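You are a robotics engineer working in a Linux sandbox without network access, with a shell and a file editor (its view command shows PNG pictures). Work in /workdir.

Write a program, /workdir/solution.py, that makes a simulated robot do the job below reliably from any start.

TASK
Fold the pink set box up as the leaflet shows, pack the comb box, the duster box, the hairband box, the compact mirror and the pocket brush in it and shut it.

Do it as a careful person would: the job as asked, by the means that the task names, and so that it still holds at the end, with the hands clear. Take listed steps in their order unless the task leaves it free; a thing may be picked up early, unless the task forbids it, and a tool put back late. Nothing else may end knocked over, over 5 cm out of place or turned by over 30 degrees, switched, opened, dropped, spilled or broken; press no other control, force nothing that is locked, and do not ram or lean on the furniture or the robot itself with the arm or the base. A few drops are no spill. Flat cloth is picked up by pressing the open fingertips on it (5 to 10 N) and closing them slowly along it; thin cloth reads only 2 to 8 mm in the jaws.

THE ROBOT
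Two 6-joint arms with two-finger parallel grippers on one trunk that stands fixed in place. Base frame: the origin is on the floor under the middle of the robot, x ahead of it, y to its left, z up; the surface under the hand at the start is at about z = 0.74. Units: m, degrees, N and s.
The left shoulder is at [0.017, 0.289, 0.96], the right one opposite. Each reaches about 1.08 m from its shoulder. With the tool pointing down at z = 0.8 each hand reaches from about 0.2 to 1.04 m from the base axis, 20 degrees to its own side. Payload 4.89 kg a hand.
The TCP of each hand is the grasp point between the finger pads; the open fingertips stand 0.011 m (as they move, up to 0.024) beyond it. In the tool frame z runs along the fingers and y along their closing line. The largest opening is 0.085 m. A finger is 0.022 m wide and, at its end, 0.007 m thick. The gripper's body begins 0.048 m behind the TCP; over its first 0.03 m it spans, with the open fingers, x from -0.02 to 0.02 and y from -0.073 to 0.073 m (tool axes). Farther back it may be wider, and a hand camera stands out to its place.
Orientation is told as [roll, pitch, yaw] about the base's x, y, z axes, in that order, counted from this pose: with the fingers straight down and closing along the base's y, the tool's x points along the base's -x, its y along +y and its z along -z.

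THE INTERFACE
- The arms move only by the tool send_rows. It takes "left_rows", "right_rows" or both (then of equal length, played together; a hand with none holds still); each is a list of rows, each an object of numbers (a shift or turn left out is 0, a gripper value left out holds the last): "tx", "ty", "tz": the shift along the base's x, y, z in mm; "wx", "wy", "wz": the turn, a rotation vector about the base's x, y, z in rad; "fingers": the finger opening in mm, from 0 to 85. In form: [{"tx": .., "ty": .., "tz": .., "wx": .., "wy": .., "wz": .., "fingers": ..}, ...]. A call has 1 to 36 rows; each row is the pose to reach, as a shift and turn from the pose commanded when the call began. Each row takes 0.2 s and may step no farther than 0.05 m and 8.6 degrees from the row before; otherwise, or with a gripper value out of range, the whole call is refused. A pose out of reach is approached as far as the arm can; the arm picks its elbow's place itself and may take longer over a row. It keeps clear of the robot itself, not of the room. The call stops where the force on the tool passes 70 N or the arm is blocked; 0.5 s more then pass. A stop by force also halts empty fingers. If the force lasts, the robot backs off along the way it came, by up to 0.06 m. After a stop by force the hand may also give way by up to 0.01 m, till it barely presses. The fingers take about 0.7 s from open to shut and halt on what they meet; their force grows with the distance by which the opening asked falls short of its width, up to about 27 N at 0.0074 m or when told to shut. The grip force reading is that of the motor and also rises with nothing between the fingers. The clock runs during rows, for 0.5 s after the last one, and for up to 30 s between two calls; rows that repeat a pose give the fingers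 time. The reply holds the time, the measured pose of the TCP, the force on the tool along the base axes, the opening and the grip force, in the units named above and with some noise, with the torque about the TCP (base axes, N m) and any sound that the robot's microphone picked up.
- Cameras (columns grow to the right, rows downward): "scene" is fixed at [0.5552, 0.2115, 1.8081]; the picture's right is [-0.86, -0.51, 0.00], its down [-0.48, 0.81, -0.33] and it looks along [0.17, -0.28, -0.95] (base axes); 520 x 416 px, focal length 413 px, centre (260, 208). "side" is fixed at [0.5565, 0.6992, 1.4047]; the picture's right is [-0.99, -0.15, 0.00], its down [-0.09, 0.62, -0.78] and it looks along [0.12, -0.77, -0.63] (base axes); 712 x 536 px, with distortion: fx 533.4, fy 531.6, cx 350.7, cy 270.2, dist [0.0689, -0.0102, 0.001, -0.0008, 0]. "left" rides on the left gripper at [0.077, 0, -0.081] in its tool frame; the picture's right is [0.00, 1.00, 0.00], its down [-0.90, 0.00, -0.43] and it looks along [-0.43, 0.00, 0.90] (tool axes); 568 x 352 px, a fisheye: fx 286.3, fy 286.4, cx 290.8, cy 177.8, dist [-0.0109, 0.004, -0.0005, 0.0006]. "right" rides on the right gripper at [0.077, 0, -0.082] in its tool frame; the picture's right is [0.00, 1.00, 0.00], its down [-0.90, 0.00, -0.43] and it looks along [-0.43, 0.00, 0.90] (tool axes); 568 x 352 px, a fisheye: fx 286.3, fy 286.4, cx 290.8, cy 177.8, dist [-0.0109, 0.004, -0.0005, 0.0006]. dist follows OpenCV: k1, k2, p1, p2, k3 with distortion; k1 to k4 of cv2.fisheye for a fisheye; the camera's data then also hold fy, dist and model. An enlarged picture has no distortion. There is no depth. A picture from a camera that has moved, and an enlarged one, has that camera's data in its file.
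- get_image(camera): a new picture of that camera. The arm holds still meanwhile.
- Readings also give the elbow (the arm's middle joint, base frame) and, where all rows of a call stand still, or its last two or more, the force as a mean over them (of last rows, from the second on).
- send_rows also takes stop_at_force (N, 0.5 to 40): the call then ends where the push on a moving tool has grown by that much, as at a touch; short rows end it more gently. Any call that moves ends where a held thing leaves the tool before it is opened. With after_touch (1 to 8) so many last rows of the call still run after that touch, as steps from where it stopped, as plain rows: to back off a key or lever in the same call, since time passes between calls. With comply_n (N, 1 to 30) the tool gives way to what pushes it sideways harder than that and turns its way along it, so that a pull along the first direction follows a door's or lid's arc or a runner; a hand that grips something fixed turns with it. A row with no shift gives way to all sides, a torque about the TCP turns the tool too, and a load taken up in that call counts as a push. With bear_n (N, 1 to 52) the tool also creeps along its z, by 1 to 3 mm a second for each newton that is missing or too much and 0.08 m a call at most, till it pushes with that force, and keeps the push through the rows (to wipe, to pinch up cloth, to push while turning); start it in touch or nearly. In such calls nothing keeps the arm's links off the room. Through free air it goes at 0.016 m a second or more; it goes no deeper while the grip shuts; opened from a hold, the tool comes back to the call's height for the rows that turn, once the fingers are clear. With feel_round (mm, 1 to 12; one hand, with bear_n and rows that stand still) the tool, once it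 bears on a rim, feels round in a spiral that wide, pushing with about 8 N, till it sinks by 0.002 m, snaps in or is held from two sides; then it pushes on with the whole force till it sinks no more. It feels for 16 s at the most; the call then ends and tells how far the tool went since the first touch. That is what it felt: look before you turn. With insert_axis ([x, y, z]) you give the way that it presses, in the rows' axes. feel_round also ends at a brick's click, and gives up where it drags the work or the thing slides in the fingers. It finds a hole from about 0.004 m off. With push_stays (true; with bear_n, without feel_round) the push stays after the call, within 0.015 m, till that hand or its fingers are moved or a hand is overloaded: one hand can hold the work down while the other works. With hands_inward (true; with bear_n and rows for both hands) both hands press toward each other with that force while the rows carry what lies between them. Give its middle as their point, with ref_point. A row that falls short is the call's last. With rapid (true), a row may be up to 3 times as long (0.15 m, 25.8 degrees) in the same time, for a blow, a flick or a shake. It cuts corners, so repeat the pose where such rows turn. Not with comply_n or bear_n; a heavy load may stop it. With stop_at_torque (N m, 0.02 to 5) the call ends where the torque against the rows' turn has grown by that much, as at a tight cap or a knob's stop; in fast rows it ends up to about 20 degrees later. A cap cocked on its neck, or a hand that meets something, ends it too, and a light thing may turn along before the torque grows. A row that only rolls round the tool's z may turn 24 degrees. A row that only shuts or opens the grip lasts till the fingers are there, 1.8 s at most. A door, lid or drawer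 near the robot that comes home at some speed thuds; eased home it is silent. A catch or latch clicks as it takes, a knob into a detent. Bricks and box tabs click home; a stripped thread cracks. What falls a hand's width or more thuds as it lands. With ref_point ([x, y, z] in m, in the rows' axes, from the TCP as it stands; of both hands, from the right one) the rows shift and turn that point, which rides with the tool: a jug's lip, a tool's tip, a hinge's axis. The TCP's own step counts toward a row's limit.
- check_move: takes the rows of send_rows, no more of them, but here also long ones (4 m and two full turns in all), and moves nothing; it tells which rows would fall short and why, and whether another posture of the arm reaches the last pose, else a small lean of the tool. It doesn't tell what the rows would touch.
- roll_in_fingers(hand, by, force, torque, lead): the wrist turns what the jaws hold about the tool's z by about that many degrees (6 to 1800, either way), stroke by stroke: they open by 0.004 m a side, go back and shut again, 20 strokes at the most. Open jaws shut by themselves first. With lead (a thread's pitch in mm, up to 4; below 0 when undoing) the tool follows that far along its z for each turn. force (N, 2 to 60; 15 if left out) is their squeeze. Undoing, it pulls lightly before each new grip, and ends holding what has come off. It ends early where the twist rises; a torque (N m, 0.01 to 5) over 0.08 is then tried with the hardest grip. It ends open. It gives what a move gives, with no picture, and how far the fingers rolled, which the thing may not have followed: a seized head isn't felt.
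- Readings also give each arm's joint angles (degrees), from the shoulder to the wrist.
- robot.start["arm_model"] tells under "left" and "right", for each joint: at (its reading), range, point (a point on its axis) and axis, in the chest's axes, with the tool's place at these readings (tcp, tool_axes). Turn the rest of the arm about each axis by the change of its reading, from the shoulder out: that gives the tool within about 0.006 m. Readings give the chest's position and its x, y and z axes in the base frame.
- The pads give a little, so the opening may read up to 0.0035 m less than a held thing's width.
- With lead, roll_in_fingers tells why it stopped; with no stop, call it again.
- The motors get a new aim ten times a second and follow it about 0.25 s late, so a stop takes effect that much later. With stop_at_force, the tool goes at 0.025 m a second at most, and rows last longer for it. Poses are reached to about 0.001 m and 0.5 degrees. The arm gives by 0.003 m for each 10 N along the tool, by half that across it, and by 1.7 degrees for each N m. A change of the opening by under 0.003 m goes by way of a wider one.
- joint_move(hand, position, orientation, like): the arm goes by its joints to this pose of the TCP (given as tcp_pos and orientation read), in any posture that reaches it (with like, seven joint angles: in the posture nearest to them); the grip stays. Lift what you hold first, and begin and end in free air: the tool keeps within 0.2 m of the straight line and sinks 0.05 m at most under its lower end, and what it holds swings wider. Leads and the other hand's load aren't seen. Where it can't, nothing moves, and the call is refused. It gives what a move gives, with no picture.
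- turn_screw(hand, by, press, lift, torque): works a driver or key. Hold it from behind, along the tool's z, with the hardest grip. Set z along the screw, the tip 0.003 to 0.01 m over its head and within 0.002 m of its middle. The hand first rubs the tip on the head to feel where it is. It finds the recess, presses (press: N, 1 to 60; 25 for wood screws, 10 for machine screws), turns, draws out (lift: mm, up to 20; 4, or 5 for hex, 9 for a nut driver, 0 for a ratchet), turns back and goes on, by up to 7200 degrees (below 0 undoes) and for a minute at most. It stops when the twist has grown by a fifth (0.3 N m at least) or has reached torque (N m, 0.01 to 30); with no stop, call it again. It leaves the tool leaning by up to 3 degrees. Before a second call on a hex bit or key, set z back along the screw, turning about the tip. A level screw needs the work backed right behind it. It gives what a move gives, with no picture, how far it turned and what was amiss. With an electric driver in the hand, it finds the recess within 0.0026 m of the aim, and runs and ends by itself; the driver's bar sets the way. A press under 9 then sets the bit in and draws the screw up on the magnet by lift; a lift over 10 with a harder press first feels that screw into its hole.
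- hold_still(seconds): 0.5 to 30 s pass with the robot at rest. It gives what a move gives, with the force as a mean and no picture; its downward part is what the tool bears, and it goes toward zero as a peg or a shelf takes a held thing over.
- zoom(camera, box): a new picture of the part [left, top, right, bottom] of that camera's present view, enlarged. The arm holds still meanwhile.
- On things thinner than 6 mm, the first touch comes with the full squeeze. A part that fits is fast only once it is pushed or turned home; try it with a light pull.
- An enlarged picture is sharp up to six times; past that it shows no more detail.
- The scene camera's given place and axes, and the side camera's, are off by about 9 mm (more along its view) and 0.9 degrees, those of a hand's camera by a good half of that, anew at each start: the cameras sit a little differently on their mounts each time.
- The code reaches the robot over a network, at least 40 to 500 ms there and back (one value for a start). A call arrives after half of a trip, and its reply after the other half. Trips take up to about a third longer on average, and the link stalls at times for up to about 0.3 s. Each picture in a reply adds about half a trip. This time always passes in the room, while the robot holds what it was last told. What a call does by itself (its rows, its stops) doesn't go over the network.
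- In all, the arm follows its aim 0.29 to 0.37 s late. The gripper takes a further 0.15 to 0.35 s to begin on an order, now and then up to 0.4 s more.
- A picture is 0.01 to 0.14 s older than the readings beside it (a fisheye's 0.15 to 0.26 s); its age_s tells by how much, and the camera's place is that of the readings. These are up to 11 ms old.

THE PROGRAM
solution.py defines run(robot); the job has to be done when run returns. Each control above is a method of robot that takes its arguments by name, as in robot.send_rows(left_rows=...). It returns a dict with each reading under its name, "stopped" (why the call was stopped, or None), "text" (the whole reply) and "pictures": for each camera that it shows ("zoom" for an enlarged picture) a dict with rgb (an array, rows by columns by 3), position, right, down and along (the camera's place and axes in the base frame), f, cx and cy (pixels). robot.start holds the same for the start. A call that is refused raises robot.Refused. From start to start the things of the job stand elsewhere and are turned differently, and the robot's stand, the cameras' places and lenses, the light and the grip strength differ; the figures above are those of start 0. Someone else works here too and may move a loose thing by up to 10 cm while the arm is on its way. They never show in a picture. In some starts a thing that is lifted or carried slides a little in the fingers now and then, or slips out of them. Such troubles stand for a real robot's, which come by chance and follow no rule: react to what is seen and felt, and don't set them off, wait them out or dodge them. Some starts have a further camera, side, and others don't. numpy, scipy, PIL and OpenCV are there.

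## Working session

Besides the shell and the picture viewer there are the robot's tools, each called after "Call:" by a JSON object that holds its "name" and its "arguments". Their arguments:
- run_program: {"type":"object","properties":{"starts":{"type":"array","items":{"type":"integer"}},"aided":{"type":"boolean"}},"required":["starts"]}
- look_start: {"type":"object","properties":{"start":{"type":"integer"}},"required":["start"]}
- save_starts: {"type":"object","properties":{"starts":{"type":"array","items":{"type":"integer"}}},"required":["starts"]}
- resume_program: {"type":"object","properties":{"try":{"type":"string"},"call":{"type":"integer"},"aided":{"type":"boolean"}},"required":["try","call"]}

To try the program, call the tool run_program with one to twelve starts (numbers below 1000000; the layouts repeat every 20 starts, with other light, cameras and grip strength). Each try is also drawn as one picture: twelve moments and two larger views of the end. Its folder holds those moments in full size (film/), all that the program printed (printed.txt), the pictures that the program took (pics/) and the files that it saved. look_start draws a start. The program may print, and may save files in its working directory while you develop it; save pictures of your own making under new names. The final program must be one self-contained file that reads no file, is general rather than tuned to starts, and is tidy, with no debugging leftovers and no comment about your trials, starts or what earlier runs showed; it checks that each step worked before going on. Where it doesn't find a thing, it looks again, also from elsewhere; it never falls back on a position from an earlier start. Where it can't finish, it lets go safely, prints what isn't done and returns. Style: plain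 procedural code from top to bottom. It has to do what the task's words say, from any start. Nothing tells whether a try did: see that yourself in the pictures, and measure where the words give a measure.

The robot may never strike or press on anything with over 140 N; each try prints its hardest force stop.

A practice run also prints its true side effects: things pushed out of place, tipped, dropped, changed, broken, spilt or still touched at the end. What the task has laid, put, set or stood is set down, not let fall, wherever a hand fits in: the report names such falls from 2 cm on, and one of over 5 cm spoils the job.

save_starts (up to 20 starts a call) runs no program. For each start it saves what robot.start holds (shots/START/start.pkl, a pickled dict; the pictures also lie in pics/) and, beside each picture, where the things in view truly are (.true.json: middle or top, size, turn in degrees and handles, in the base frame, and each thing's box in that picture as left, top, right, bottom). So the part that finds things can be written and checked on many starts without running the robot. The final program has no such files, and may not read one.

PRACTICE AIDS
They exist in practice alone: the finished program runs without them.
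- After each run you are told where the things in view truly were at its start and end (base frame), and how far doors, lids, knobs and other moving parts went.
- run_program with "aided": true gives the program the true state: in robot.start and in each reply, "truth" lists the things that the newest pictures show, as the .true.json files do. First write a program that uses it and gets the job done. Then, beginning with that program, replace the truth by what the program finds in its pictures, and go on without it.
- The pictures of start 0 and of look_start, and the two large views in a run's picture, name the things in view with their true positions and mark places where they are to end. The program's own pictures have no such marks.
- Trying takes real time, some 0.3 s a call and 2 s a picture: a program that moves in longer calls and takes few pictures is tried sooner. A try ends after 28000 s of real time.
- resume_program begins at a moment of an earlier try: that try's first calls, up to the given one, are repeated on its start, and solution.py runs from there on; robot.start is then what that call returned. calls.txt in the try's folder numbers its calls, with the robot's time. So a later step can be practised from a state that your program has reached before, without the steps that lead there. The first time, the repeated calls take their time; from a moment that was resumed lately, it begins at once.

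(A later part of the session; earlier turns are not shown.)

Call:
{"name": "run_program", "arguments": {"starts": [45,58,49,52,63,66,67,68,70,91,174,57], "aided": true}}

```text
start 45: the program ran to its end; ended at 579 s after 241 calls; force stops 0; side effects: none; picture: runs/043_start45/film.png
truly, at the start (base frame, m): pink set box middle [0.707, -0.225, 0.741], turned 23.0 degrees; comb box middle [0.566, -0.499, 0.748], turned 85.0 degrees; pink set box inside top [0.707, -0.224, 0.742], turned 23.0 degrees; duster box middle [0.877, -0.53, 0.753], turned -7.0 degrees; hairband box middle [0.766, -0.58, 0.751], turned -56.0 degrees; compact mirror middle [0.747, 0.208, 0.748], turned 167.0 degrees; pocket brush middle [0.628, 0.245, 0.752], turned 135.0 degrees; pink set box lid middle [0.621, -0.025, 0.741], turned to 0.0 degrees (shut 90.0, open 0.0); pink set box right lid wing middle [0.733, 0.027, 0.741], turned to 0.0 degrees (shut 90.0, open 0.0); pink set box lid flap middle [0.58, 0.069, 0.741], turned to 0.0 degrees (shut 90.0, open 0.0); pink set box back wall middle [0.663, -0.123, 0.741], turned to -0.0 degrees (shut 90.0, open 0.0); pink set box left front ear middle [0.63, -0.38, 0.741], turned to -0.0 degrees (shut 90.0, open 0.0); pink set box right back ear middle [0.785, -0.072, 0.741], turned to 0.0 degrees (shut 90.0, open 0.0); pink set box left lid wing middle [0.507, -0.07, 0.741], turned to 0.0 degrees (shut 90.0, open 0.0); pink set box left back ear middle [0.543, -0.176, 0.741], turned to 0.0 degrees (shut 90.0, open 0.0); pink set box left side middle [0.586, -0.277, 0.741], turned to 0.0 degrees (shut 90.0, open 0.0)
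truly, at the end (base frame, m): pink set box middle [0.65, -0.17, 0.741], turned 15.0 degrees; comb box middle [0.605, -0.121, 0.75], turned -168.0 degrees; pink set box inside top [0.65, -0.169, 0.742], turned 15.0 degrees; duster box middle [0.619, -0.23, 0.755], turned 17.0 degrees; hairband box middle [0.706, -0.203, 0.753], turned 105.0 degrees; compact mirror middle [0.69, -0.137, 0.75], turned 109.0 degrees; pocket brush middle [0.611, -0.176, 0.754], turned -166.0 degrees
truly, parts that move: pink set box lid turns from 90 (shut) to 0 (open) degrees: 0 at the start, -1 to 94.3 on the way, 94.3 at the end; pink set box right lid wing turns from 90 (shut) to 0 (open) degrees: 0 at the start, 0 to 163.7 on the way, 94.4 at the end; pink set box lid flap turns from 90 (shut) to 0 (open) degrees: 0 at the start, 0 to 109.9 on the way, 85.7 at the end; pink set box back wall turns from 90 (shut) to 0 (open) degrees: -0 at the start, -0.1 to 90.5 on the way, 87.9 at the end; pink set box left front ear turns from 90 (shut) to 0 (open) degrees: -0 at the start, -27.2 to 156.1 on the way, 89.6 at the end; pink set box right back ear turns from 90 (shut) to 0 (open) degrees: 0 at the start, -27.7 to 159.4 on the way, 90.8 at the end; pink set box left lid wing turns from 90 (shut) to 0 (open) degrees: 0 at the start, -0.2 to 160.9 on the way, 92.7 at the end; pink set box left back ear turns from 90 (shut) to 0 (open) degrees: 0 at the start, -27.1 to 158.7 on the way, 90.8 at the end
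The box is folded, packed and shut.

start 58: the program ran to its end; ended at 557 s after 246 calls; force stops 0; side effects: none; picture: runs/043_start58/film.png
truly, at the start (base frame, m): pink set box middle [0.688, -0.038, 0.741], turned 151.0 degrees; comb box middle [0.838, -0.48, 0.748], turned -79.0 degrees; pink set box inside top [0.688, -0.039, 0.742], turned 151.0 degrees; duster box middle [0.816, -0.305, 0.753], turned -139.0 degrees; hairband box middle [0.671, -0.452, 0.751], turned 178.0 degrees; compact mirror middle [0.56, 0.369, 0.748], turned -96.0 degrees; pocket brush middle [0.706, 0.383, 0.752], turned -67.0 degrees; pink set box right front ear middle [0.627, 0.124, 0.741], turned to -0.0 degrees (shut 90.0, open 0.0); pink set box lid flap middle [0.532, -0.318, 0.741], turned to 0.0 degrees (shut 90.0, open 0.0); pink set box right side middle [0.573, 0.026, 0.741], turned to 0.0 degrees (shut 90.0, open 0.0); pink set box lid middle [0.582, -0.228, 0.741], turned to 0.0 degrees (shut 90.0, open 0.0); pink set box right lid wing middle [0.473, -0.171, 0.741], turned to 0.0 degrees (shut 90.0, open 0.0); pink set box left lid wing middle [0.688, -0.291, 0.741], turned to 0.0 degrees (shut 90.0, open 0.0); pink set box front wall middle [0.742, 0.059, 0.741], turned to -0.0 degrees (shut 90.0, open 0.0); pink set box wall top middle [0.756, 0.084, 0.741], turned to -0.0 degrees (shut 90.0, open 0.0); pink set box right back ear middle [0.52, -0.07, 0.741], turned to 0.0 degrees (shut 90.0, open 0.0)
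truly, at the end (base frame, m): pink set box middle [0.668, -0.024, 0.741], turned 180.0 degrees; comb box middle [0.635, -0.082, 0.75], turned -1.0 degrees; pink set box inside top [0.668, -0.025, 0.742], turned 180.0 degrees; duster box middle [0.626, 0.023, 0.755], turned -179.0 degrees; hairband box middle [0.716, 0.016, 0.753], turned -90.0 degrees; compact mirror middle [0.715, -0.046, 0.75], turned -173.0 degrees; pocket brush middle [0.631, -0.028, 0.754], turned -3.0 degrees
truly, parts that move: pink set box right front ear turns from 90 (shut) to 0 (open) degrees: -0 at the start, -27.7 to 159.4 on the way, 89.6 at the end; pink set box lid flap turns from 90 (shut) to 0 (open) degrees: 0 at the start, 0 to 113.1 on the way, 85.6 at the end; pink set box right side turns from 90 (shut) to 0 (open) degrees: 0 at the start, 0 to 150 on the way, 90.4 at the end; pink set box lid turns from 90 (shut) to 0 (open) degrees: 0 at the start, -0.9 to 94.3 on the way, 94.3 at the end; pink set box right lid wing turns from 90 (shut) to 0 (open) degrees: 0 at the start, 0 to 156 on the way, 89.6 at the end; pink set box left lid wing turns from 90 (shut) to 0 (open) degrees: 0 at the start, 0 to 162.1 on the way, 93.1 at the end; pink set box front wall turns from 90 (shut) to 0 (open) degrees: -0 at the start, -0 to 90.6 on the way, 89.5 at the end; pink set box wall top turns from 90 (shut) to 0 (open) degrees: -0 at the start, -0 to 88 on the way, 85 at the end
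The box is folded, packed and shut.

start 49: the program ran to its end; ended at 663 s after 289 calls; force stops 0; side effects: none; picture: runs/043_start49/film.png
truly, at the start (base frame, m): pink set box middle [0.782, 0.119, 0.741], turned 167.0 degrees; comb box middle [1.037, -0.342, 0.748], turned -105.0 degrees; pink set box inside top [0.782, 0.117, 0.742], turned 167.0 degrees; duster box middle [0.95, -0.202, 0.753], turned 164.0 degrees; hairband box middle [0.621, -0.302, 0.751], turned 60.0 degrees; compact mirror middle [0.615, 0.435, 0.748], turned -168.0 degrees; pocket brush middle [0.763, 0.447, 0.752], turned 124.0 degrees; pink set box lid flap middle [0.711, -0.194, 0.741], turned to 0.0 degrees (shut 90.0, open 0.0); pink set box right front ear middle [0.679, 0.257, 0.741], turned to -0.0 degrees (shut 90.0, open 0.0); pink set box right lid wing middle [0.613, -0.07, 0.741], turned to 0.0 degrees (shut 90.0, open 0.0); pink set box right side middle [0.654, 0.148, 0.741], turned to 0.0 degrees (shut 90.0, open 0.0); pink set box front wall middle [0.807, 0.227, 0.741], turned to -0.0 degrees (shut 90.0, open 0.0); pink set box wall top middle [0.813, 0.254, 0.741], turned to -0.0 degrees (shut 90.0, open 0.0); pink set box inner wall middle [0.819, 0.281, 0.741], turned to -0.0 degrees (shut 90.0, open 0.0); pink set box lid middle [0.734, -0.094, 0.741], turned to 0.0 degrees (shut 90.0, open 0.0); pink set box right back ear middle [0.629, 0.041, 0.741], turned to 0.0 degrees (shut 90.0, open 0.0)
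truly, at the end (base frame, m): pink set box middle [0.691, 0.113, 0.741], turned 169.0 degrees; comb box middle [0.649, 0.064, 0.75], turned 169.0 degrees; pink set box inside top [0.69, 0.112, 0.742], turned 169.0 degrees; duster box middle [0.66, 0.169, 0.755], turned 167.0 degrees; hairband box middle [0.744, 0.145, 0.753], turned 79.0 degrees; compact mirror middle [0.733, 0.08, 0.75], turned 90.0 degrees; pocket brush middle [0.651, 0.117, 0.754], turned 166.0 degrees
truly, parts that move: pink set box lid flap turns from 90 (shut) to 0 (open) degrees: 0 at the start, 0 to 117 on the way, 85.9 at the end; pink set box right front ear turns from 90 (shut) to 0 (open) degrees: -0 at the start, -27.7 to 155.4 on the way, 89.6 at the end; pink set box right lid wing turns from 90 (shut) to 0 (open) degrees: 0 at the start, -0.5 to 160.2 on the way, 92.1 at the end; pink set box right side turns from 90 (shut) to 0 (open) degrees: 0 at the start, 0 to 149.3 on the way, 89.9 at the end; pink set box front wall turns from 90 (shut) to 0 (open) degrees: -0 at the start, -0 to 90.6 on the way, 89.5 at the end; pink set box wall top turns from 90 (shut) to 0 (open) degrees: -0 at the start, -0 to 88.1 on the way, 85.6 at the end; pink set box inner wall turns from 90 (shut) to 0 (open) degrees: -0 at the start, -0 to 137 on the way, 93.5 at the end; pink set box lid turns from 90 (shut) to 0 (open) degrees: 0 at the start, -1 to 94.1 on the way, 94.1 at the end
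Trying to fold the first side wall: the near wall stands at only 4 degrees
The box is folded, packed and shut.

start 52: the program ran to its end; ended at 600 s after 246 calls; force stops 0; side effects: none; picture: runs/043_start52/film.png
truly, at the start (base frame, m): pink set box middle [0.742, 0.052, 0.741], turned 167.0 degrees; comb box middle [0.876, -0.542, 0.748], turned -168.0 degrees; pink set box inside top [0.742, 0.051, 0.742], turned 167.0 degrees; duster box middle [0.914, -0.385, 0.753], turned -134.0 degrees; hairband box middle [0.78, -0.394, 0.751], turned -1.0 degrees; compact mirror middle [0.623, 0.284, 0.748], turned 164.0 degrees; pocket brush middle [0.761, 0.41, 0.752], turned 176.0 degrees; pink set box right front ear middle [0.639, 0.191, 0.741], turned to -0.0 degrees (shut 90.0, open 0.0); pink set box inner wall middle [0.78, 0.215, 0.741], turned to -0.0 degrees (shut 90.0, open 0.0); pink set box wall top middle [0.774, 0.188, 0.741], turned to -0.0 degrees (shut 90.0, open 0.0); pink set box front wall middle [0.767, 0.16, 0.741], turned to -0.0 degrees (shut 90.0, open 0.0); pink set box right side middle [0.613, 0.082, 0.741], turned to 0.0 degrees (shut 90.0, open 0.0); pink set box lid flap middle [0.669, -0.26, 0.741], turned to 0.0 degrees (shut 90.0, open 0.0); pink set box left front ear middle [0.896, 0.131, 0.741], turned to -0.0 degrees (shut 90.0, open 0.0); pink set box lid middle [0.693, -0.16, 0.741], turned to 0.0 degrees (shut 90.0, open 0.0); pink set box right lid wing middle [0.572, -0.135, 0.741], turned to 0.0 degrees (shut 90.0, open 0.0)
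truly, at the end (base frame, m): pink set box middle [0.695, 0.077, 0.741], turned 171.0 degrees; comb box middle [0.656, 0.027, 0.75], turned 171.0 degrees; pink set box inside top [0.695, 0.076, 0.742], turned 171.0 degrees; duster box middle [0.664, 0.133, 0.755], turned 170.0 degrees; hairband box middle [0.745, 0.114, 0.753], turned 81.0 degrees; compact mirror middle [0.738, 0.046, 0.75], turned 70.0 degrees; pocket brush middle [0.653, 0.081, 0.754], turned 169.0 degrees
truly, parts that move: pink set box right front ear turns from 90 (shut) to 0 (open) degrees: -0 at the start, -19.2 to 154.6 on the way, 89.6 at the end; pink set box inner wall turns from 90 (shut) to 0 (open) degrees: -0 at the start, -0 to 132.7 on the way, 93.4 at the end; pink set box wall top turns from 90 (shut) to 0 (open) degrees: -0 at the start, -0 to 88.1 on the way, 85.8 at the end; pink set box front wall turns from 90 (shut) to 0 (open) degrees: -0 at the start, -0 to 90.6 on the way, 89.5 at the end; pink set box right side turns from 90 (shut) to 0 (open) degrees: 0 at the start, 0 to 146 on the way, 90.2 at the end; pink set box lid flap turns from 90 (shut) to 0 (open) degrees: 0 at the start, 0 to 109.7 on the way, 85.6 at the end; pink set box left front ear turns from 90 (shut) to 0 (open) degrees: -0 at the start, -27.7 to 155.8 on the way, 89.6 at the end; pink set box lid turns from 90 (shut) to 0 (open) degrees: 0 at the start, -0.9 to 94.3 on the way, 94.3 at the end
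The box is folded, packed and shut.

start 63: the program ran to its end; ended at 614 s after 255 calls; force stops 0; side effects: none; picture: runs/043_start63/film.png
truly, at the start (base frame, m): pink set box middle [0.669, -0.048, 0.741], turned -8.0 degrees; comb box middle [0.845, -0.324, 0.748], turned 35.0 degrees; pink set box inside top [0.669, -0.047, 0.742], turned -8.0 degrees; duster box middle [0.56, -0.439, 0.753], turned 77.0 degrees; hairband box middle [0.687, -0.352, 0.751], turned 45.0 degrees; compact mirror middle [0.568, 0.442, 0.748], turned 123.0 degrees; pocket brush middle [0.76, 0.465, 0.752], turned -30.0 degrees; pink set box left lid wing middle [0.577, 0.188, 0.741], turned to 0.0 degrees (shut 90.0, open 0.0); pink set box left back ear middle [0.553, 0.079, 0.741], turned to 0.0 degrees (shut 90.0, open 0.0); pink set box lid middle [0.698, 0.167, 0.741], turned to 0.0 degrees (shut 90.0, open 0.0); pink set box back wall middle [0.684, 0.061, 0.741], turned to -0.0 degrees (shut 90.0, open 0.0); pink set box lid flap middle [0.712, 0.27, 0.741], turned to 0.0 degrees (shut 90.0, open 0.0); pink set box left side middle [0.538, -0.03, 0.741], turned to 0.0 degrees (shut 90.0, open 0.0); pink set box inner wall middle [0.646, -0.214, 0.741], turned to -0.0 degrees (shut 90.0, open 0.0); pink set box wall top middle [0.65, -0.186, 0.741], turned to -0.0 degrees (shut 90.0, open 0.0); pink set box left front ear middle [0.523, -0.141, 0.741], turned to -0.0 degrees (shut 90.0, open 0.0)
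truly, at the end (base frame, m): pink set box middle [0.662, -0.056, 0.741], turned -1.0 degrees; comb box middle [0.631, 0.002, 0.75], turned -1.0 degrees; pink set box inside top [0.662, -0.054, 0.742], turned -1.0 degrees; duster box middle [0.621, -0.104, 0.755], turned -5.0 degrees; hairband box middle [0.707, -0.103, 0.753], turned 89.0 degrees; compact mirror middle [0.712, -0.031, 0.75], turned 34.0 degrees; pocket brush middle [0.626, -0.052, 0.754], turned 0.0 degrees
truly, parts that move: pink set box left lid wing turns from 90 (shut) to 0 (open) degrees: 0 at the start, 0 to 158.5 on the way, 91.3 at the end; pink set box left back ear turns from 90 (shut) to 0 (open) degrees: 0 at the start, -26.4 to 158.9 on the way, 90.2 at the end; pink set box lid turns from 90 (shut) to 0 (open) degrees: 0 at the start, -1 to 94.1 on the way, 94.1 at the end; pink set box back wall turns from 90 (shut) to 0 (open) degrees: -0 at the start, -0.1 to 90.5 on the way, 88 at the end; pink set box lid flap turns from 90 (shut) to 0 (open) degrees: 0 at the start, 0 to 116.4 on the way, 85.8 at the end; pink set box left side turns from 90 (shut) to 0 (open) degrees: 0 at the start, 0 to 148.5 on the way, 89.8 at the end; pink set box inner wall turns from 90 (shut) to 0 (open) degrees: -0 at the start, -0 to 138 on the way, 93.3 at the end; pink set box wall top turns from 90 (shut) to 0 (open) degrees: -0 at the start, -0 to 88.2 on the way, 85.9 at the end
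Trying to fold the first side wall: the near wall stands at only 2 degrees
The box is folded, packed and shut.

start 66: the program ran to its end; ended at 538 s after 242 calls; force stops 0; side effects: none; picture: runs/043_start66/film.png
truly, at the start (base frame, m): pink set box middle [0.652, 0.089, 0.741], turned 150.0 degrees; comb box middle [0.856, -0.504, 0.748], turned 144.0 degrees; pink set box inside top [0.651, 0.088, 0.742], turned 150.0 degrees; duster box middle [0.869, -0.382, 0.753], turned -28.0 degrees; hairband box middle [0.593, -0.32, 0.751], turned -73.0 degrees; compact mirror middle [0.612, 0.335, 0.748], turned 163.0 degrees; pocket brush middle [0.775, 0.342, 0.752], turned -178.0 degrees; pink set box front wall middle [0.707, 0.185, 0.741], turned to -0.0 degrees (shut 90.0, open 0.0); pink set box wall top middle [0.721, 0.209, 0.741], turned to -0.0 degrees (shut 90.0, open 0.0); pink set box inner wall middle [0.735, 0.234, 0.741], turned to -0.0 degrees (shut 90.0, open 0.0); pink set box right front ear middle [0.594, 0.252, 0.741], turned to -0.0 degrees (shut 90.0, open 0.0); pink set box right side middle [0.537, 0.155, 0.741], turned to 0.0 degrees (shut 90.0, open 0.0); pink set box left front ear middle [0.822, 0.119, 0.741], turned to -0.0 degrees (shut 90.0, open 0.0); pink set box left side middle [0.766, 0.023, 0.741], turned to 0.0 degrees (shut 90.0, open 0.0); pink set box back wall middle [0.596, -0.007, 0.741], turned to -0.0 degrees (shut 90.0, open 0.0); pink set box left lid wing middle [0.647, -0.164, 0.741], turned to 0.0 degrees (shut 90.0, open 0.0)
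truly, at the end (base frame, m): pink set box middle [0.642, 0.091, 0.741], turned 166.0 degrees; comb box middle [0.6, 0.041, 0.75], turned 168.0 degrees; pink set box inside top [0.642, 0.09, 0.742], turned 166.0 degrees; duster box middle [0.611, 0.152, 0.755], turned -15.0 degrees; hairband box middle [0.697, 0.121, 0.753], turned 77.0 degrees; compact mirror middle [0.682, 0.058, 0.75], turned 62.0 degrees; pocket brush middle [0.601, 0.097, 0.754], turned 166.0 degrees
truly, parts that move: pink set box front wall turns from 90 (shut) to 0 (open) degrees: -0 at the start, -0 to 90.6 on the way, 89.5 at the end; pink set box wall top turns from 90 (shut) to 0 (open) degrees: -0 at the start, -0.1 to 88.1 on the way, 85.8 at the end; pink set box inner wall turns from 90 (shut) to 0 (open) degrees: -0 at the start, -0.1 to 137.7 on the way, 93.4 at the end; pink set box right front ear turns from 90 (shut) to 0 (open) degrees: -0 at the start, -26 to 157.2 on the way, 89.6 at the end; pink set box right side turns from 90 (shut) to 0 (open) degrees: 0 at the start, 0 to 148.4 on the way, 90.3 at the end; pink set box left front ear turns from 90 (shut) to 0 (open) degrees: -0 at the start, -27.7 to 155.2 on the way, 89.6 at the end; pink set box left side turns from 90 (shut) to 0 (open) degrees: 0 at the start, 0 to 150.1 on the way, 89.5 at the end; pink set box back wall turns from 90 (shut) to 0 (open) degrees: -0 at the start, -0.1 to 90.5 on the way, 87.9 at the end
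The box is folded, packed and shut.

start 67: the program ran to its end; ended at 568 s after 256 calls; force stops 0; side effects: none; picture: runs/043_start67/film.png
truly, at the start (base frame, m): pink set box middle [0.619, -0.036, 0.741], turned -159.0 degrees; comb box middle [0.695, -0.559, 0.748], turned -33.0 degrees; pink set box inside top [0.62, -0.038, 0.742], turned -159.0 degrees; duster box middle [0.482, -0.358, 0.753], turned 95.0 degrees; hairband box middle [0.6, -0.359, 0.752], turned 107.0 degrees; compact mirror middle [0.573, 0.395, 0.748], turned -120.0 degrees; pocket brush middle [0.735, 0.258, 0.752], turned -124.0 degrees; pink set box inner wall middle [0.559, 0.119, 0.741], turned to -0.0 degrees (shut 90.0, open 0.0); pink set box wall top middle [0.569, 0.093, 0.741], turned to -0.0 degrees (shut 90.0, open 0.0); pink set box front wall middle [0.579, 0.067, 0.741], turned to -0.0 degrees (shut 90.0, open 0.0); pink set box left front ear middle [0.702, 0.115, 0.741], turned to -0.0 degrees (shut 90.0, open 0.0); pink set box right lid wing middle [0.585, -0.287, 0.741], turned to -0.0 degrees (shut 90.0, open 0.0); pink set box lid flap middle [0.736, -0.335, 0.741], turned to 0.0 degrees (shut 90.0, open 0.0); pink set box right front ear middle [0.456, 0.02, 0.741], turned to -0.0 degrees (shut 90.0, open 0.0); pink set box left side middle [0.742, 0.012, 0.741], turned to -0.0 degrees (shut 90.0, open 0.0); pink set box lid middle [0.698, -0.239, 0.741], turned to -0.0 degrees (shut 90.0, open 0.0)
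truly, at the end (base frame, m): pink set box middle [0.611, -0.033, 0.741], turned -163.0 degrees; comb box middle [0.599, -0.096, 0.75], turned 16.0 degrees; pink set box inside top [0.611, -0.034, 0.742], turned -163.0 degrees; duster box middle [0.556, 0.005, 0.755], turned -167.0 degrees; hairband box middle [0.641, 0.02, 0.753], turned -73.0 degrees; compact mirror middle [0.662, -0.039, 0.75], turned 168.0 degrees; pocket brush middle [0.571, -0.047, 0.754], turned -164.0 degrees; gift tray middle [0.63, 0.845, 0.751], turned -90.0 degrees
truly, parts that move: pink set box inner wall turns from 90 (shut) to 0 (open) degrees: -0 at the start, -0 to 138.7 on the way, 92.9 at the end; pink set box wall top turns from 90 (shut) to 0 (open) degrees: -0 at the start, -0 to 88.2 on the way, 86.3 at the end; pink set box front wall turns from 90 (shut) to 0 (open) degrees: -0 at the start, -0 to 90.7 on the way, 89.5 at the end; pink set box left front ear turns from 90 (shut) to 0 (open) degrees: -0 at the start, -31.1 to 154.4 on the way, 89.6 at the end; pink set box right lid wing turns from 90 (shut) to 0 (open) degrees: -0 at the start, -0 to 159.7 on the way, 91.5 at the end; pink set box lid flap turns from 90 (shut) to 0 (open) degrees: 0 at the start, 0 to 109.8 on the way, 85.6 at the end; pink set box right front ear turns from 90 (shut) to 0 (open) degrees: -0 at the start, -25.7 to 158.2 on the way, 89.6 at the end; pink set box left side turns from 90 (shut) to 0 (open) degrees: -0 at the start, -0 to 150.9 on the way, 89.5 at the end
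The box is folded, packed and shut.

start 68: the program ran to its end; ended at 611 s after 230 calls; force stops 0; side effects: none; picture: runs/043_start68/film.png
truly, at the start (base frame, m): pink set box middle [0.571, -0.067, 0.741], turned 163.0 degrees; comb box middle [0.798, -0.436, 0.748], turned 48.0 degrees; pink set box inside top [0.57, -0.068, 0.742], turned 163.0 degrees; duster box middle [0.552, -0.497, 0.753], turned 75.0 degrees; hairband box middle [0.524, -0.379, 0.753], turned 59.0 degrees; compact mirror middle [0.534, 0.268, 0.748], turned 17.0 degrees; pocket brush middle [0.742, 0.269, 0.752], turned -137.0 degrees; pink set box inner wall middle [0.618, 0.093, 0.741], turned to -0.0 degrees (shut 90.0, open 0.0); pink set box wall top middle [0.61, 0.066, 0.741], turned to -0.0 degrees (shut 90.0, open 0.0); pink set box front wall middle [0.602, 0.039, 0.741], turned to -0.0 degrees (shut 90.0, open 0.0); pink set box lid flap middle [0.479, -0.374, 0.741], turned to -0.0 degrees (shut 90.0, open 0.0); pink set box right front ear middle [0.476, 0.077, 0.741], turned to -0.0 degrees (shut 90.0, open 0.0); pink set box left lid wing middle [0.625, -0.315, 0.741], turned to 0.0 degrees (shut 90.0, open 0.0); pink set box left front ear middle [0.729, 0.002, 0.741], turned to -0.0 degrees (shut 90.0, open 0.0); pink set box lid middle [0.508, -0.276, 0.741], turned to -0.0 degrees (shut 90.0, open 0.0); pink set box right side middle [0.444, -0.029, 0.741], turned to -0.0 degrees (shut 90.0, open 0.0)
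truly, at the end (base frame, m): pink set box middle [0.577, -0.064, 0.741], turned 163.0 degrees; comb box middle [0.528, -0.11, 0.75], turned -16.0 degrees; pink set box inside top [0.576, -0.065, 0.742], turned 163.0 degrees; duster box middle [0.552, -0.005, 0.755], turned -20.0 degrees; hairband box middle [0.634, -0.037, 0.753], turned 73.0 degrees; compact mirror middle [0.617, -0.103, 0.75], turned -73.0 degrees; pocket brush middle [0.534, -0.056, 0.754], turned 162.0 degrees; gift tray middle [0.63, 0.845, 0.751], turned -90.0 degrees; folded blue t-shirt middle [0.666, 0.845, 0.774], turned -89.0 degrees
truly, parts that move: pink set box inner wall turns from 90 (shut) to 0 (open) degrees: -0 at the start, -0 to 138.5 on the way, 94.4 at the end; pink set box wall top turns from 90 (shut) to 0 (open) degrees: -0 at the start, -0 to 88.2 on the way, 84.8 at the end; pink set box front wall turns from 90 (shut) to 0 (open) degrees: -0 at the start, -0 to 90.6 on the way, 89.5 at the end; pink set box lid flap turns from 90 (shut) to 0 (open) degrees: -0 at the start, -0.1 to 112.6 on the way, 85.7 at the end; pink set box right front ear turns from 90 (shut) to 0 (open) degrees: -0 at the start, -29.1 to 154.4 on the way, 89.6 at the end; pink set box left lid wing turns from 90 (shut) to 0 (open) degrees: 0 at the start, 0 to 162 on the way, 94 at the end; pink set box left front ear turns from 90 (shut) to 0 (open) degrees: -0 at the start, -27.7 to 158 on the way, 89.6 at the end; pink set box lid turns from 90 (shut) to 0 (open) degrees: -0 at the start, -1 to 94.2 on the way, 94.2 at the end
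The box is folded, packed and shut.

start 70: the program ran to its end; ended at 537 s after 243 calls; force stops 0; side effects: none; picture: runs/043_start70/film.png
truly, at the start (base frame, m): pink set box middle [0.69, -0.173, 0.741], turned 14.0 degrees; comb box middle [0.869, -0.52, 0.748], turned -96.0 degrees; pink set box inside top [0.69, -0.172, 0.742], turned 14.0 degrees; duster box middle [0.778, -0.426, 0.753], turned 93.0 degrees; hairband box middle [0.605, -0.471, 0.751], turned 132.0 degrees; compact mirror middle [0.685, 0.298, 0.748], turned -19.0 degrees; pocket brush middle [0.872, 0.374, 0.752], turned -125.0 degrees; pink set box left front ear middle [0.59, -0.313, 0.741], turned to -0.0 degrees (shut 90.0, open 0.0); pink set box inner wall middle [0.731, -0.335, 0.741], turned to -0.0 degrees (shut 90.0, open 0.0); pink set box wall top middle [0.724, -0.308, 0.741], turned to -0.0 degrees (shut 90.0, open 0.0); pink set box front wall middle [0.717, -0.28, 0.741], turned to -0.0 degrees (shut 90.0, open 0.0); pink set box left lid wing middle [0.516, 0.011, 0.741], turned to 0.0 degrees (shut 90.0, open 0.0); pink set box lid middle [0.636, 0.038, 0.741], turned to 0.0 degrees (shut 90.0, open 0.0); pink set box lid flap middle [0.611, 0.138, 0.741], turned to 0.0 degrees (shut 90.0, open 0.0); pink set box left side middle [0.562, -0.205, 0.741], turned to 0.0 degrees (shut 90.0, open 0.0); pink set box left back ear middle [0.535, -0.099, 0.741], turned to 0.0 degrees (shut 90.0, open 0.0)
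truly, at the end (base frame, m): pink set box middle [0.664, -0.146, 0.741], turned 13.0 degrees; comb box middle [0.621, -0.098, 0.75], turned 13.0 degrees; pink set box inside top [0.664, -0.145, 0.742], turned 13.0 degrees; duster box middle [0.637, -0.204, 0.755], turned -164.0 degrees; hairband box middle [0.717, -0.177, 0.753], turned -77.0 degrees; compact mirror middle [0.705, -0.111, 0.75], turned -87.0 degrees; pocket brush middle [0.626, -0.152, 0.754], turned -169.0 degrees
truly, parts that move: pink set box left front ear turns from 90 (shut) to 0 (open) degrees: -0 at the start, -27.7 to 153.1 on the way, 89.6 at the end; pink set box inner wall turns from 90 (shut) to 0 (open) degrees: -0 at the start, -0 to 136.3 on the way, 93.2 at the end; pink set box wall top turns from 90 (shut) to 0 (open) degrees: -0 at the start, -0 to 88.1 on the way, 86 at the end; pink set box front wall turns from 90 (shut) to 0 (open) degrees: -0 at the start, -0 to 90.6 on the way, 89.5 at the end; pink set box left lid wing turns from 90 (shut) to 0 (open) degrees: 0 at the start, 0 to 159.8 on the way, 91.5 at the end; pink set box lid turns from 90 (shut) to 0 (open) degrees: 0 at the start, -0.9 to 94.2 on the way, 94.2 at the end; pink set box lid flap turns from 90 (shut) to 0 (open) degrees: 0 at the start, 0 to 108.5 on the way, 85.7 at the end; pink set box left side turns from 90 (shut) to 0 (open) degrees: 0 at the start, 0 to 149.2 on the way, 89.7 at the end
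The box is folded, packed and shut.

start 91: the program ran to its end; ended at 563 s after 229 calls; force stops 0; side effects: none; picture: runs/043_start91/film.png
truly, at the start (base frame, m): pink set box middle [0.679, 0.159, 0.741], turned 162.0 degrees; comb box middle [0.719, -0.364, 0.748], turned 169.0 degrees; pink set box inside top [0.679, 0.158, 0.742], turned 162.0 degrees; duster box middle [0.506, -0.296, 0.753], turned 103.0 degrees; hairband box middle [0.805, -0.23, 0.751], turned -42.0 degrees; compact mirror middle [0.568, 0.443, 0.748], turned 58.0 degrees; pocket brush middle [0.7, 0.472, 0.752], turned -32.0 degrees; pink set box lid flap middle [0.578, -0.145, 0.741], turned to 0.0 degrees (shut 90.0, open 0.0); pink set box lid middle [0.61, -0.047, 0.741], turned to 0.0 degrees (shut 90.0, open 0.0); pink set box right front ear middle [0.59, 0.307, 0.741], turned to -0.0 degrees (shut 90.0, open 0.0); pink set box left lid wing middle [0.726, -0.09, 0.741], turned to 0.0 degrees (shut 90.0, open 0.0); pink set box right side middle [0.554, 0.201, 0.741], turned to 0.0 degrees (shut 90.0, open 0.0); pink set box front wall middle [0.714, 0.264, 0.741], turned to -0.0 degrees (shut 90.0, open 0.0); pink set box wall top middle [0.723, 0.291, 0.741], turned to -0.0 degrees (shut 90.0, open 0.0); pink set box right lid wing middle [0.492, -0.012, 0.741], turned to 0.0 degrees (shut 90.0, open 0.0); pink set box inner wall middle [0.732, 0.318, 0.741], turned to -0.0 degrees (shut 90.0, open 0.0)
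truly, at the end (base frame, m): pink set box middle [0.673, 0.14, 0.741], turned 170.0 degrees; comb box middle [0.631, 0.088, 0.75], turned 168.0 degrees; pink set box inside top [0.673, 0.138, 0.742], turned 170.0 degrees; duster box middle [0.64, 0.197, 0.755], turned -10.0 degrees; hairband box middle [0.726, 0.172, 0.753], turned 80.0 degrees; compact mirror middle [0.717, 0.11, 0.75], turned -44.0 degrees; pocket brush middle [0.635, 0.142, 0.754], turned -10.0 degrees
truly, parts that move: pink set box lid flap turns from 90 (shut) to 0 (open) degrees: 0 at the start, 0 to 109.7 on the way, 85.6 at the end; pink set box lid turns from 90 (shut) to 0 (open) degrees: 0 at the start, -1 to 94.3 on the way, 94.3 at the end; pink set box right front ear turns from 90 (shut) to 0 (open) degrees: -0 at the start, -27.7 to 155.9 on the way, 89.6 at the end; pink set box left lid wing turns from 90 (shut) to 0 (open) degrees: 0 at the start, 0 to 160.2 on the way, 92.2 at the end; pink set box right side turns from 90 (shut) to 0 (open) degrees: 0 at the start, 0 to 149.8 on the way, 90.1 at the end; pink set box front wall turns from 90 (shut) to 0 (open) degrees: -0 at the start, -0 to 90.7 on the way, 89.5 at the end; pink set box wall top turns from 90 (shut) to 0 (open) degrees: -0 at the start, -0 to 88.2 on the way, 86.2 at the end; pink set box right lid wing turns from 90 (shut) to 0 (open) degrees: 0 at the start, 0 to 159.4 on the way, 91.9 at the end
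The box is folded, packed and shut.

start 174: the program ran to its end; ended at 604 s after 261 calls; force stops 0; side effects: none; picture: runs/043_start174/film.png
truly, at the start (base frame, m): pink set box middle [0.641, -0.034, 0.741], turned 171.0 degrees; comb box middle [0.564, -0.443, 0.748], turned 78.0 degrees; pink set box inside top [0.641, -0.035, 0.742], turned 171.0 degrees; duster box middle [0.946, -0.357, 0.753], turned 47.0 degrees; hairband box middle [0.911, -0.478, 0.751], turned -51.0 degrees; compact mirror middle [0.588, 0.223, 0.748], turned 15.0 degrees; pocket brush middle [0.728, 0.32, 0.752], turned 104.0 degrees; pink set box lid flap middle [0.591, -0.35, 0.741], turned to 0.0 degrees (shut 90.0, open 0.0); pink set box lid middle [0.607, -0.249, 0.741], turned to 0.0 degrees (shut 90.0, open 0.0); pink set box inner wall middle [0.667, 0.131, 0.741], turned to -0.0 degrees (shut 90.0, open 0.0); pink set box wall top middle [0.663, 0.104, 0.741], turned to -0.0 degrees (shut 90.0, open 0.0); pink set box left lid wing middle [0.728, -0.271, 0.741], turned to 0.0 degrees (shut 90.0, open 0.0); pink set box front wall middle [0.658, 0.076, 0.741], turned to -0.0 degrees (shut 90.0, open 0.0); pink set box right front ear middle [0.528, 0.097, 0.741], turned to -0.0 degrees (shut 90.0, open 0.0); pink set box right lid wing middle [0.485, -0.233, 0.741], turned to 0.0 degrees (shut 90.0, open 0.0); pink set box back wall middle [0.624, -0.143, 0.741], turned to -0.0 degrees (shut 90.0, open 0.0)
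truly, at the end (base frame, m): pink set box middle [0.651, -0.03, 0.741], turned 173.0 degrees; comb box middle [0.616, -0.084, 0.75], turned -7.0 degrees; pink set box inside top [0.651, -0.031, 0.742], turned 173.0 degrees; duster box middle [0.618, 0.019, 0.755], turned -6.0 degrees; hairband box middle [0.701, 0.001, 0.753], turned 82.0 degrees; compact mirror middle [0.698, -0.06, 0.75], turned -56.0 degrees; pocket brush middle [0.61, -0.029, 0.754], turned 169.0 degrees
truly, parts that move: pink set box lid flap turns from 90 (shut) to 0 (open) degrees: 0 at the start, 0 to 118.1 on the way, 86.3 at the end; pink set box lid turns from 90 (shut) to 0 (open) degrees: 0 at the start, -0.2 to 93.7 on the way, 93.7 at the end; pink set box inner wall turns from 90 (shut) to 0 (open) degrees: -0 at the start, -0 to 133.3 on the way, 95.8 at the end; pink set box wall top turns from 90 (shut) to 0 (open) degrees: -0 at the start, -0 to 88.3 on the way, 83.4 at the end; pink set box left lid wing turns from 90 (shut) to 0 (open) degrees: 0 at the start, 0 to 160.2 on the way, 92.3 at the end; pink set box front wall turns from 90 (shut) to 0 (open) degrees: -0 at the start, -0 to 90.6 on the way, 89.5 at the end; pink set box right front ear turns from 90 (shut) to 0 (open) degrees: -0 at the start, -25.5 to 152.3 on the way, 89.6 at the end; pink set box right lid wing turns from 90 (shut) to 0 (open) degrees: 0 at the start, 0 to 164.4 on the way, 97.4 at the end
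Trying to fold the near wing: the near wing stands at only -0 degrees
Trying to pack the comb box: the comb box is not seen in the box
The box is folded, packed and shut.

start 57: the program ran to its end; ended at 602 s after 269 calls; force stops 0; side effects: none; picture: runs/043_start57/film.png
truly, at the start (base frame, m): pink set box middle [0.723, -0.2, 0.741], turned 14.0 degrees; comb box middle [0.958, -0.404, 0.748], turned -40.0 degrees; pink set box inside top [0.722, -0.199, 0.742], turned 14.0 degrees; duster box middle [0.66, -0.535, 0.753], turned 176.0 degrees; hairband box middle [0.564, -0.482, 0.751], turned 113.0 degrees; compact mirror middle [0.62, 0.216, 0.748], turned 164.0 degrees; pocket brush middle [0.734, 0.234, 0.752], turned 166.0 degrees; pink set box lid flap middle [0.646, 0.111, 0.741], turned to 0.0 degrees (shut 90.0, open 0.0); pink set box left front ear middle [0.621, -0.34, 0.741], turned to -0.0 degrees (shut 90.0, open 0.0); pink set box left lid wing middle [0.55, -0.015, 0.741], turned to 0.0 degrees (shut 90.0, open 0.0); pink set box lid middle [0.671, 0.011, 0.741], turned to 0.0 degrees (shut 90.0, open 0.0); pink set box inner wall middle [0.762, -0.363, 0.741], turned to -0.0 degrees (shut 90.0, open 0.0); pink set box wall top middle [0.756, -0.336, 0.741], turned to -0.0 degrees (shut 90.0, open 0.0); pink set box front wall middle [0.749, -0.308, 0.741], turned to -0.0 degrees (shut 90.0, open 0.0); pink set box left side middle [0.594, -0.232, 0.741], turned to 0.0 degrees (shut 90.0, open 0.0); pink set box left back ear middle [0.568, -0.125, 0.741], turned to 0.0 degrees (shut 90.0, open 0.0)
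truly, at the end (base frame, m): pink set box middle [0.665, -0.147, 0.741], turned 12.0 degrees; comb box middle [0.621, -0.098, 0.75], turned 12.0 degrees; pink set box inside top [0.665, -0.145, 0.742], turned 12.0 degrees; duster box middle [0.633, -0.203, 0.755], turned -164.0 degrees; hairband box middle [0.72, -0.18, 0.753], turned -77.0 degrees; compact mirror middle [0.706, -0.114, 0.75], turned 95.0 degrees; pocket brush middle [0.626, -0.153, 0.754], turned -169.0 degrees
truly, parts that move: pink set box lid flap turns from 90 (shut) to 0 (open) degrees: 0 at the start, 0 to 105.3 on the way, 85.6 at the end; pink set box left front ear turns from 90 (shut) to 0 (open) degrees: -0 at the start, -26.6 to 156 on the way, 89.6 at the end; pink set box left lid wing turns from 90 (shut) to 0 (open) degrees: 0 at the start, 0 to 158.6 on the way, 91 at the end; pink set box lid turns from 90 (shut) to 0 (open) degrees: 0 at the start, -0.2 to 94.3 on the way, 94.3 at the end; pink set box inner wall turns from 90 (shut) to 0 (open) degrees: -0 at the start, -0 to 138.2 on the way, 94.2 at the end; pink set box wall top turns from 90 (shut) to 0 (open) degrees: -0 at the start, -0 to 88.2 on the way, 85 at the end; pink set box front wall turns from 90 (shut) to 0 (open) degrees: -0 at the start, -0 to 90.6 on the way, 89.5 at the end; pink set box left side turns from 90 (shut) to 0 (open) degrees: 0 at the start, 0 to 148.6 on the way, 90 at the end
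The box is folded, packed and shut.
```

```bash
cd /workdir; grep -h "> table" runs/043_start*/log.txt | tr '\n' ' '; echo; for s in 49 63; do echo == $s; grep -n -B13 -m1 PRINT runs/043_start$s/log.txt | cut -c1-170; done; echo == 174; grep -n -B13 -A3 "PRINT Try" runs/043_start174/log.txt | cut -c1-170
```

```text
   > table 740.1999999999999 0    > table 739.8999999999999 0    > table 740.0 0    > table 740.1 0    > table 740.0 0    > table 740.0 0    > table 740.1 0    > table 740.1 0    > table 740.1 0    > table 740.1 0    > table 740.0 0    > table 739.8999999999999 0 
== 49
91-[70] look pic left 
92-   > box True sup=0.99 [ 782.  120. -103.] err=(-0.3,-0.9,-0.03)
93-[71] hold t=136.7 B(-4,1,14) 
94-[72] catch_edge t=141.1 B(-4,1,15) 
95-[73] catch_edge t=143.7 F(-7,-1,2) B(-2,1,14) 
96-[74] overfold t=147.5 B(2,1,14) Ns=4
97-[75] overfold t=154.1 B(2,2,14) 
98-[76] overfold t=155.7 B(2,2,13) 
99-[77] look t=159.8 B(2,1,14) 
100-[78] look pic left 
101-   > box True sup=0.64 [ 787.  118. -104.] err=(-0.2,-1.1,-0.01)
102-   > seen near wall=5
103-   > box True sup=0.98 [ 787.  118. -104.] err=(-0.2,-1.1,0.02) near wall=4 near front ear=-2 near back ear=-2
104:PRINT Trying to fold the first side wall: the near wall stands at only 4 degrees
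== 63
43-[32] look pic right 
44-   > box True sup=0.94 [669. -48.  82.] err=(-0.1,-0.2,0.04)
45-[33] hold t=72.2 B(-3,0,15) 
46-[34] catch_edge t=76.7 B(-3,0,17) 
47-[35] catch_edge t=79.5 B(-2,1,16) F(-8,-2,2) 
48-[36] overfold t=83.5 B(2,2,15) Ns=4
49-[37] overfold t=90.2 B(2,1,15) 
50-[38] overfold t=91.8 B(3,1,14) 
51-[39] look t=95.9 B(2,1,15) 
52-[40] look pic right 
53-   > box True sup=0.55 [672. -48.  83.] err=(-0.2,-0.3,-0.00)
54-   > seen near wall=5
55-   > box True sup=0.88 [673. -48.  83.] err=(0.0,-0.3,-0.07) near wall=2 near front ear=-13 near back ear=-0
56:PRINT Trying to fold the first side wall: the near wall stands at only 2 degrees
== 174
147-   > box True sup=0.96 [648. -33. -98.] err=(0.8,0.2,-0.22)
148-   > seen far wing=90
149-   > box True sup=0.96 [648. -33. -98.] err=(0.8,0.2,-0.23) far wing=92
150-[114] catch_edge t=280.4 F(-4,-3,18) 
151-[115] catch_edge t=283.1 F(-3,-2,17) B(-9,0,3) 
152-[116] overfold t=286.9 F(-1,-2,17) Nw=160
153-[117] overfold t=290.6 F(-1,-2,17) 
154-[118] overfold t=292.2 F(-0,-3,17) Nw=92
155-[119] look t=296.2 F(-1,-2,17) 
156-[120] look pic right 
157-   > box True sup=0.93 [647. -34. -98.] err=(0.4,0.3,-0.09)
158-   > seen near wing=0
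159-   > box True sup=0.89 [647. -34. -98.] err=(0.6,0.3,-0.09) near wing=-0
160:PRINT Trying to fold the near wing: the near wing stands at only -0 degrees
161-[121] let_go t=299.4 F(-1,-0,3) 
162-[122] withdraw t=300.6 
163-[123] park t=306.9 
--
208-[151] pick_up t=374.1 
209-[152] pick_up t=375.9 w=29.2 
210-[153] carry t=380.7 w=29.2 
211-[154] pack pic right 
212-   > slide [-5.   0.7 -0. ] err=(1.4,-2.0,0.4)
213-   > box True sup=0.90 [648. -32. -98.] err=(0.1,-0.9,-0.27)
214-[155] set_down t=382.2 w=29.2 
215-[156] set_down t=386.9 w=29.2 stopped in row 19 (right hand): the force on the tool changed by as much as was asked; the 
216-[157] let_go t=388.5 
217-[158] set_down t=390.7 
218-[159] set_down pic right 
219-   > search comb box sup=0.48 [589. -82.  -8.] err=(-23.2,0.4,-0.1)
220-   > comb box sup=0.48 [589. -82.  -8.] err=(-23.2,0.4,-0.1)
221:PRINT Trying to pack the comb box: the comb box is not seen in the box
222-[160] let_go t=392.7 
223-[161] withdraw t=393.9 
224-[162] park t=397.9 
```

```bash
cd /workdir; cat dev/off.py; cat dev/t10.py; cat src/x_catch.py | head -50; sed -n 160,200p runs/043_start174/log.txt | cut -c1-200; sed -n 222,245p runs/043_start174/log.txt | cut -c1-200; grep calibrated runs/043_start174/log.txt
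```

```text
import sys, time, glob; sys.path.insert(0,'/workdir/dev')
from cam import load, truth
from rec import rec
from PIL import Image
for f in sorted(glob.glob('/workdir/src/[a-w]_*.py'))+['/workdir/src/y_start.py']: exec(open(f).read())
_w=open('/workdir/dev/wrap2.py').read(); exec(_w[_w.index('def _true_box'):_w.index('class _Rec')]); _T={}
class R:
    def __init__(s,st): s.start=st
def scene(s):
    st=load(s); start(R(st)); T=truth(s); _T.clear(); _T.update(T); pic=dict(st['pictures']['scene'],camera='scene')
    tb=_true_box(T); STATE['mirror']=np.sign(sind(tb[2])); EST['box']=tb
    STATE['back'], STATE['front'] = HANDS if STATE['mirror'] > 0 else HANDS[::-1]
    fit('box',[pic],{'scene':(9,9,15,1,1,1)},(20,16,12,8,5,3,3)); note_white(pic)
    return pic,T
def at(Rr,i):
    """restore the state at picture call i"""
    start(R(Rr[0][1])); r=Rr[i][1]; EST.update({k:v.copy() for k,v in r['_est'].items()}); STATE.update(r['_state'])
    STATE['back'], STATE['front'] = HANDS if STATE['mirror'] > 0 else HANDS[::-1]
    _T.clear(); _T.update({t['name']:t for t in r.get('truth',[])})
    c=list(r['pictures'])[0]; return dict(r['pictures'][c],camera=c)
def overlay(pic,things):
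    im=pic['rgb'].copy()
    for t in things:
        cs=cv2.findContours(silhouette(pic,t),cv2.RETR_LIST,cv2.CHAIN_APPROX_NONE)[0]; cv2.drawContours(im,cs,-1,(0,255,255),1)
    return im
def montage(ims,cols,w=None,name='a'):
    w=w or ims[0].shape[1]; ims=[cv2.resize(i,(w,int(i.shape[0]*w/i.shape[1])),interpolation=cv2.INTER_AREA) for i in ims]; h=max(i.shape[0] for i in ims)
    out=np.zeros((h*((len(ims)+cols-1)//cols),w*cols,3),np.uint8)
    for k,i in enumerate(ims): out[k//cols*h:k//cols*h+i.shape[0],k%cols*w:(k%cols+1)*w]=i
    Image.fromarray(out).save(f'/workdir/dev/{name}.png')
def tagged(im,text):
    im=np.ascontiguousarray(im); cv2.putText(im,str(text),(5,18),0,0.55,(255,255,0),2); return im
exec(open('/workdir/dev/off.py').read())
ims=[]
for a in sys.argv[2:]:
    r,i=a.split(':'); pic=at(rec(r),int(i)); ims.append(tagged(pic['rgb'].copy(),a))
montage(ims,int(sys.argv[1]))


def run(robot):
    start(robot)
    survey()
    hand = STATE['front']
    out = np.array([-1.0, 0, 0])
    def at(v, radius, lift, y=0):
        p = np.array([-106 - radius, -60 + y, lift + 1.5], float)
        t = edge_pose(p, out, NEAR, 4)
        return t[:2] + (4 if v == 'E' else 0,)
    res = {}
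    V = 'AFSGHE'
    for k in range(78):
        v = V[k % 6]
        try:
            if k % 12 == 0 and other(hand) in STATE['holds']:
                look(hand, -90)
            hold(other(hand), 70, -90)
            L = 52.3
            y0 = -12 * (v == 'H')
            d = -1.5 if v == 'G' else -3
            way = [at(v, L + 6, lift, y0) for lift in (8, 1, 1, d + 0.5)]
            move({hand: (travel(hand, at(v, L + 6, 40, y0)) if tip_height(STATE[hand]) > 30 else []) + way})
            p0 = to_work(measured(hand)[0])
            tag = ''
            if v == 'S':
                move({hand: [at(v, L - 8, d)]}, step=1, stop_at_force=9)
                tag = 's' * bool(STATE['reply']['stopped'])
                STATE[hand] = measured(hand) + (0,)
                wait(0.5)
            else:
                move({hand: [at(v, L - 4, d, -y0 / 2)] * 3}, step={'F': 1, 'H': 4}.get(v, 2))
            f = frame()[1].T @ force(hand)
            res.setdefault(v, []).append(f'{tag}{-f[0]:.0f}/{f[2]:.0f}/{(to_work(measured(hand)[0]) - p0)[0]:.0f}')
            if v == 'S':
                move({hand: [raised(STATE[hand], 10)]}); STATE[hand] = measured(hand) + (0,)
            move({hand: [at(v, L + 6, 1), at(v, L + 6, 10)]})
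        except Failed as e:
            res.setdefault(v, []).append('SPIKE' if '70 N' in str(e) or 'limit' in str(e) else 'X')
            STATE['holds'].clear()
            move({h: [raised(STATE[h], 50)] for h in HANDS})
    for v in res: _log('RES', v, *res[v])
PRINT Trying to fold the near wing: the near wing stands at only -0 degrees
[121] let_go t=299.4 F(-1,-0,3) 
[122] withdraw t=300.6 
[123] park t=306.9 
[124] take_scene pic scene 
[125] take_scene pic scene 
[126] take_scene pic scene 
[127] take_scene pic scene 
   > box True sup=0.89 [647. -32. -97.] err=(0.1,-0.5,-0.39)
   > revised {'base': 0, 'front wall': 90, 'wall top': 90, 'inner wall': 90, 'back wall': 0, 'lid': 0, 'flap': 0, 'far wall': 89, 'far front ear': 90, 'far back ear': 90, 'far wing': 92, 'near wall': 
   > box True sup=0.88 [647. -32. -97.] err=(0.1,-0.5,-0.38)
   > search comb box sup=0.97 [ 571. -482.   78.] err=(-0.0,0.1,0.1)
   > search duster box sup=0.97 [ 946. -359.   47.] err=(-1.2,-1.6,-0.4)
   > search hairband box sup=0.95 [ 911. -480.  -52.] err=(1.3,-1.4,-1.0)
   > search compact mirror sup=0.97 [589. 223. 199.] err=(-1.3,0.1,0.0)
   > search pocket brush sup=0.89 [729. 321. 110.] err=(0.3,-1.4,5.5)
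[128] look t=313.5 
[129] look pic right 
   > box True sup=0.95 [648. -34. -98.] err=(1.1,0.2,-0.14)
[130] hold t=320.2 F(-4,-0,17) 
[131] catch_edge t=324.6 F(-4,1,17) 
[132] catch_edge t=327.4 F(-4,0,17) 
[133] overfold t=331.2 F(-4,0,17) Nw=164
[134] overfold t=334.9 F(-3,0,17) 
[135] overfold t=337.4 F(-3,1,17) Nw=98
[136] look t=341.4 F(-3,-0,17) 
[137] look pic right 
   > box True sup=0.79 [648. -34. -98.] err=(1.0,0.1,-0.29)
   > seen near wing=95
   > box True sup=0.94 [648. -34. -98.] err=(1.0,0.1,-0.31) near wing=96
[138] catch_edge t=344.6 F(-3,1,17) B(-2,-1,4) 
[139] catch_edge t=346.7 F(-3,-0,17) B(-1,11,7) 
[140] fold_flap t=349.6 F(-4,-1,17) flap=102
[141] fold_flap t=355.3 F(-3,-1,17) 
[142] fold_flap t=357.1 F(-2,-2,16) flap=58
[143] look t=359.5 F(-2,-1,17) 
[144] look pic right 
   > box True sup=0.98 [649. -33. -98.] err=(0.7,0.5,-0.16)
   > seen flap=55
   > box True sup=0.99 [648. -34. -98.] err=(0.7,1.5,-0.15) flap=58
[145] park t=365.4 
[160] let_go t=392.7 
[161] withdraw t=393.9 
[162] park t=397.9 
[163] take_scene pic scene 
[164] take_scene pic scene 
[165] take_scene pic scene 
[166] take_scene pic scene 
   > box True sup=0.86 [648. -32. -98.] err=(-0.1,-1.1,-0.52)
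   > revised {'base': 0, 'front wall': 90, 'wall top': 90, 'inner wall': 90, 'back wall': 0, 'lid': 0, 'flap': 58, 'far wall': 89, 'far front ear': 90, 'far back ear': 90, 'far wing': 92, 'near wall':
   > box True sup=0.86 [648. -32. -98.] err=(-0.1,-1.1,-0.52)
   > search comb box sup=0.95 [613. -86.  -8.] err=(1.5,-0.1,0.3)
   > search duster box sup=0.97 [ 946. -359.   47.] err=(-1.2,-1.6,-0.4)
   > search hairband box sup=0.95 [ 911. -480.  -52.] err=(1.4,-1.2,-1.1)
   > search compact mirror sup=0.97 [589. 223. 135.] err=(-0.7,-1.1,-0.0)
   > search pocket brush sup=0.89 [729. 321. 110.] err=(0.3,-1.4,5.6)
[167] close_in t=406.2 
[168] close_in pic right 
   > duster box sup=0.92 [ 946. -356.   47.] err=(0.8,0.2,0.0)
[169] close_in t=408.1 
[170] close_in pic right 
   > duster box sup=0.92 [ 945. -357.   47.] err=(-0.5,0.9,-0.4)
[171] pick_up t=409.4 
[172] pick_up t=412.0 
[173] pick_up t=413.8 w=27.4 
   > calibrated err=(1.0,-0.1,-0.18) [ -2.    3.  -14.9  -0.1  -0.    0.4] [ 0.2  2.5 -4.8  0.  -0.6 -0.1] [0. 0. 0. 0. 0. 0.] {'left': 0.11, 'right': 0.1, 'scene': 0.11}
```

```bash
cd /workdir; python3 dev/t10.py 2 043_start174:113 043_start174:120 043_start174:154 043_start174:159
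```

```text
(no output)
```

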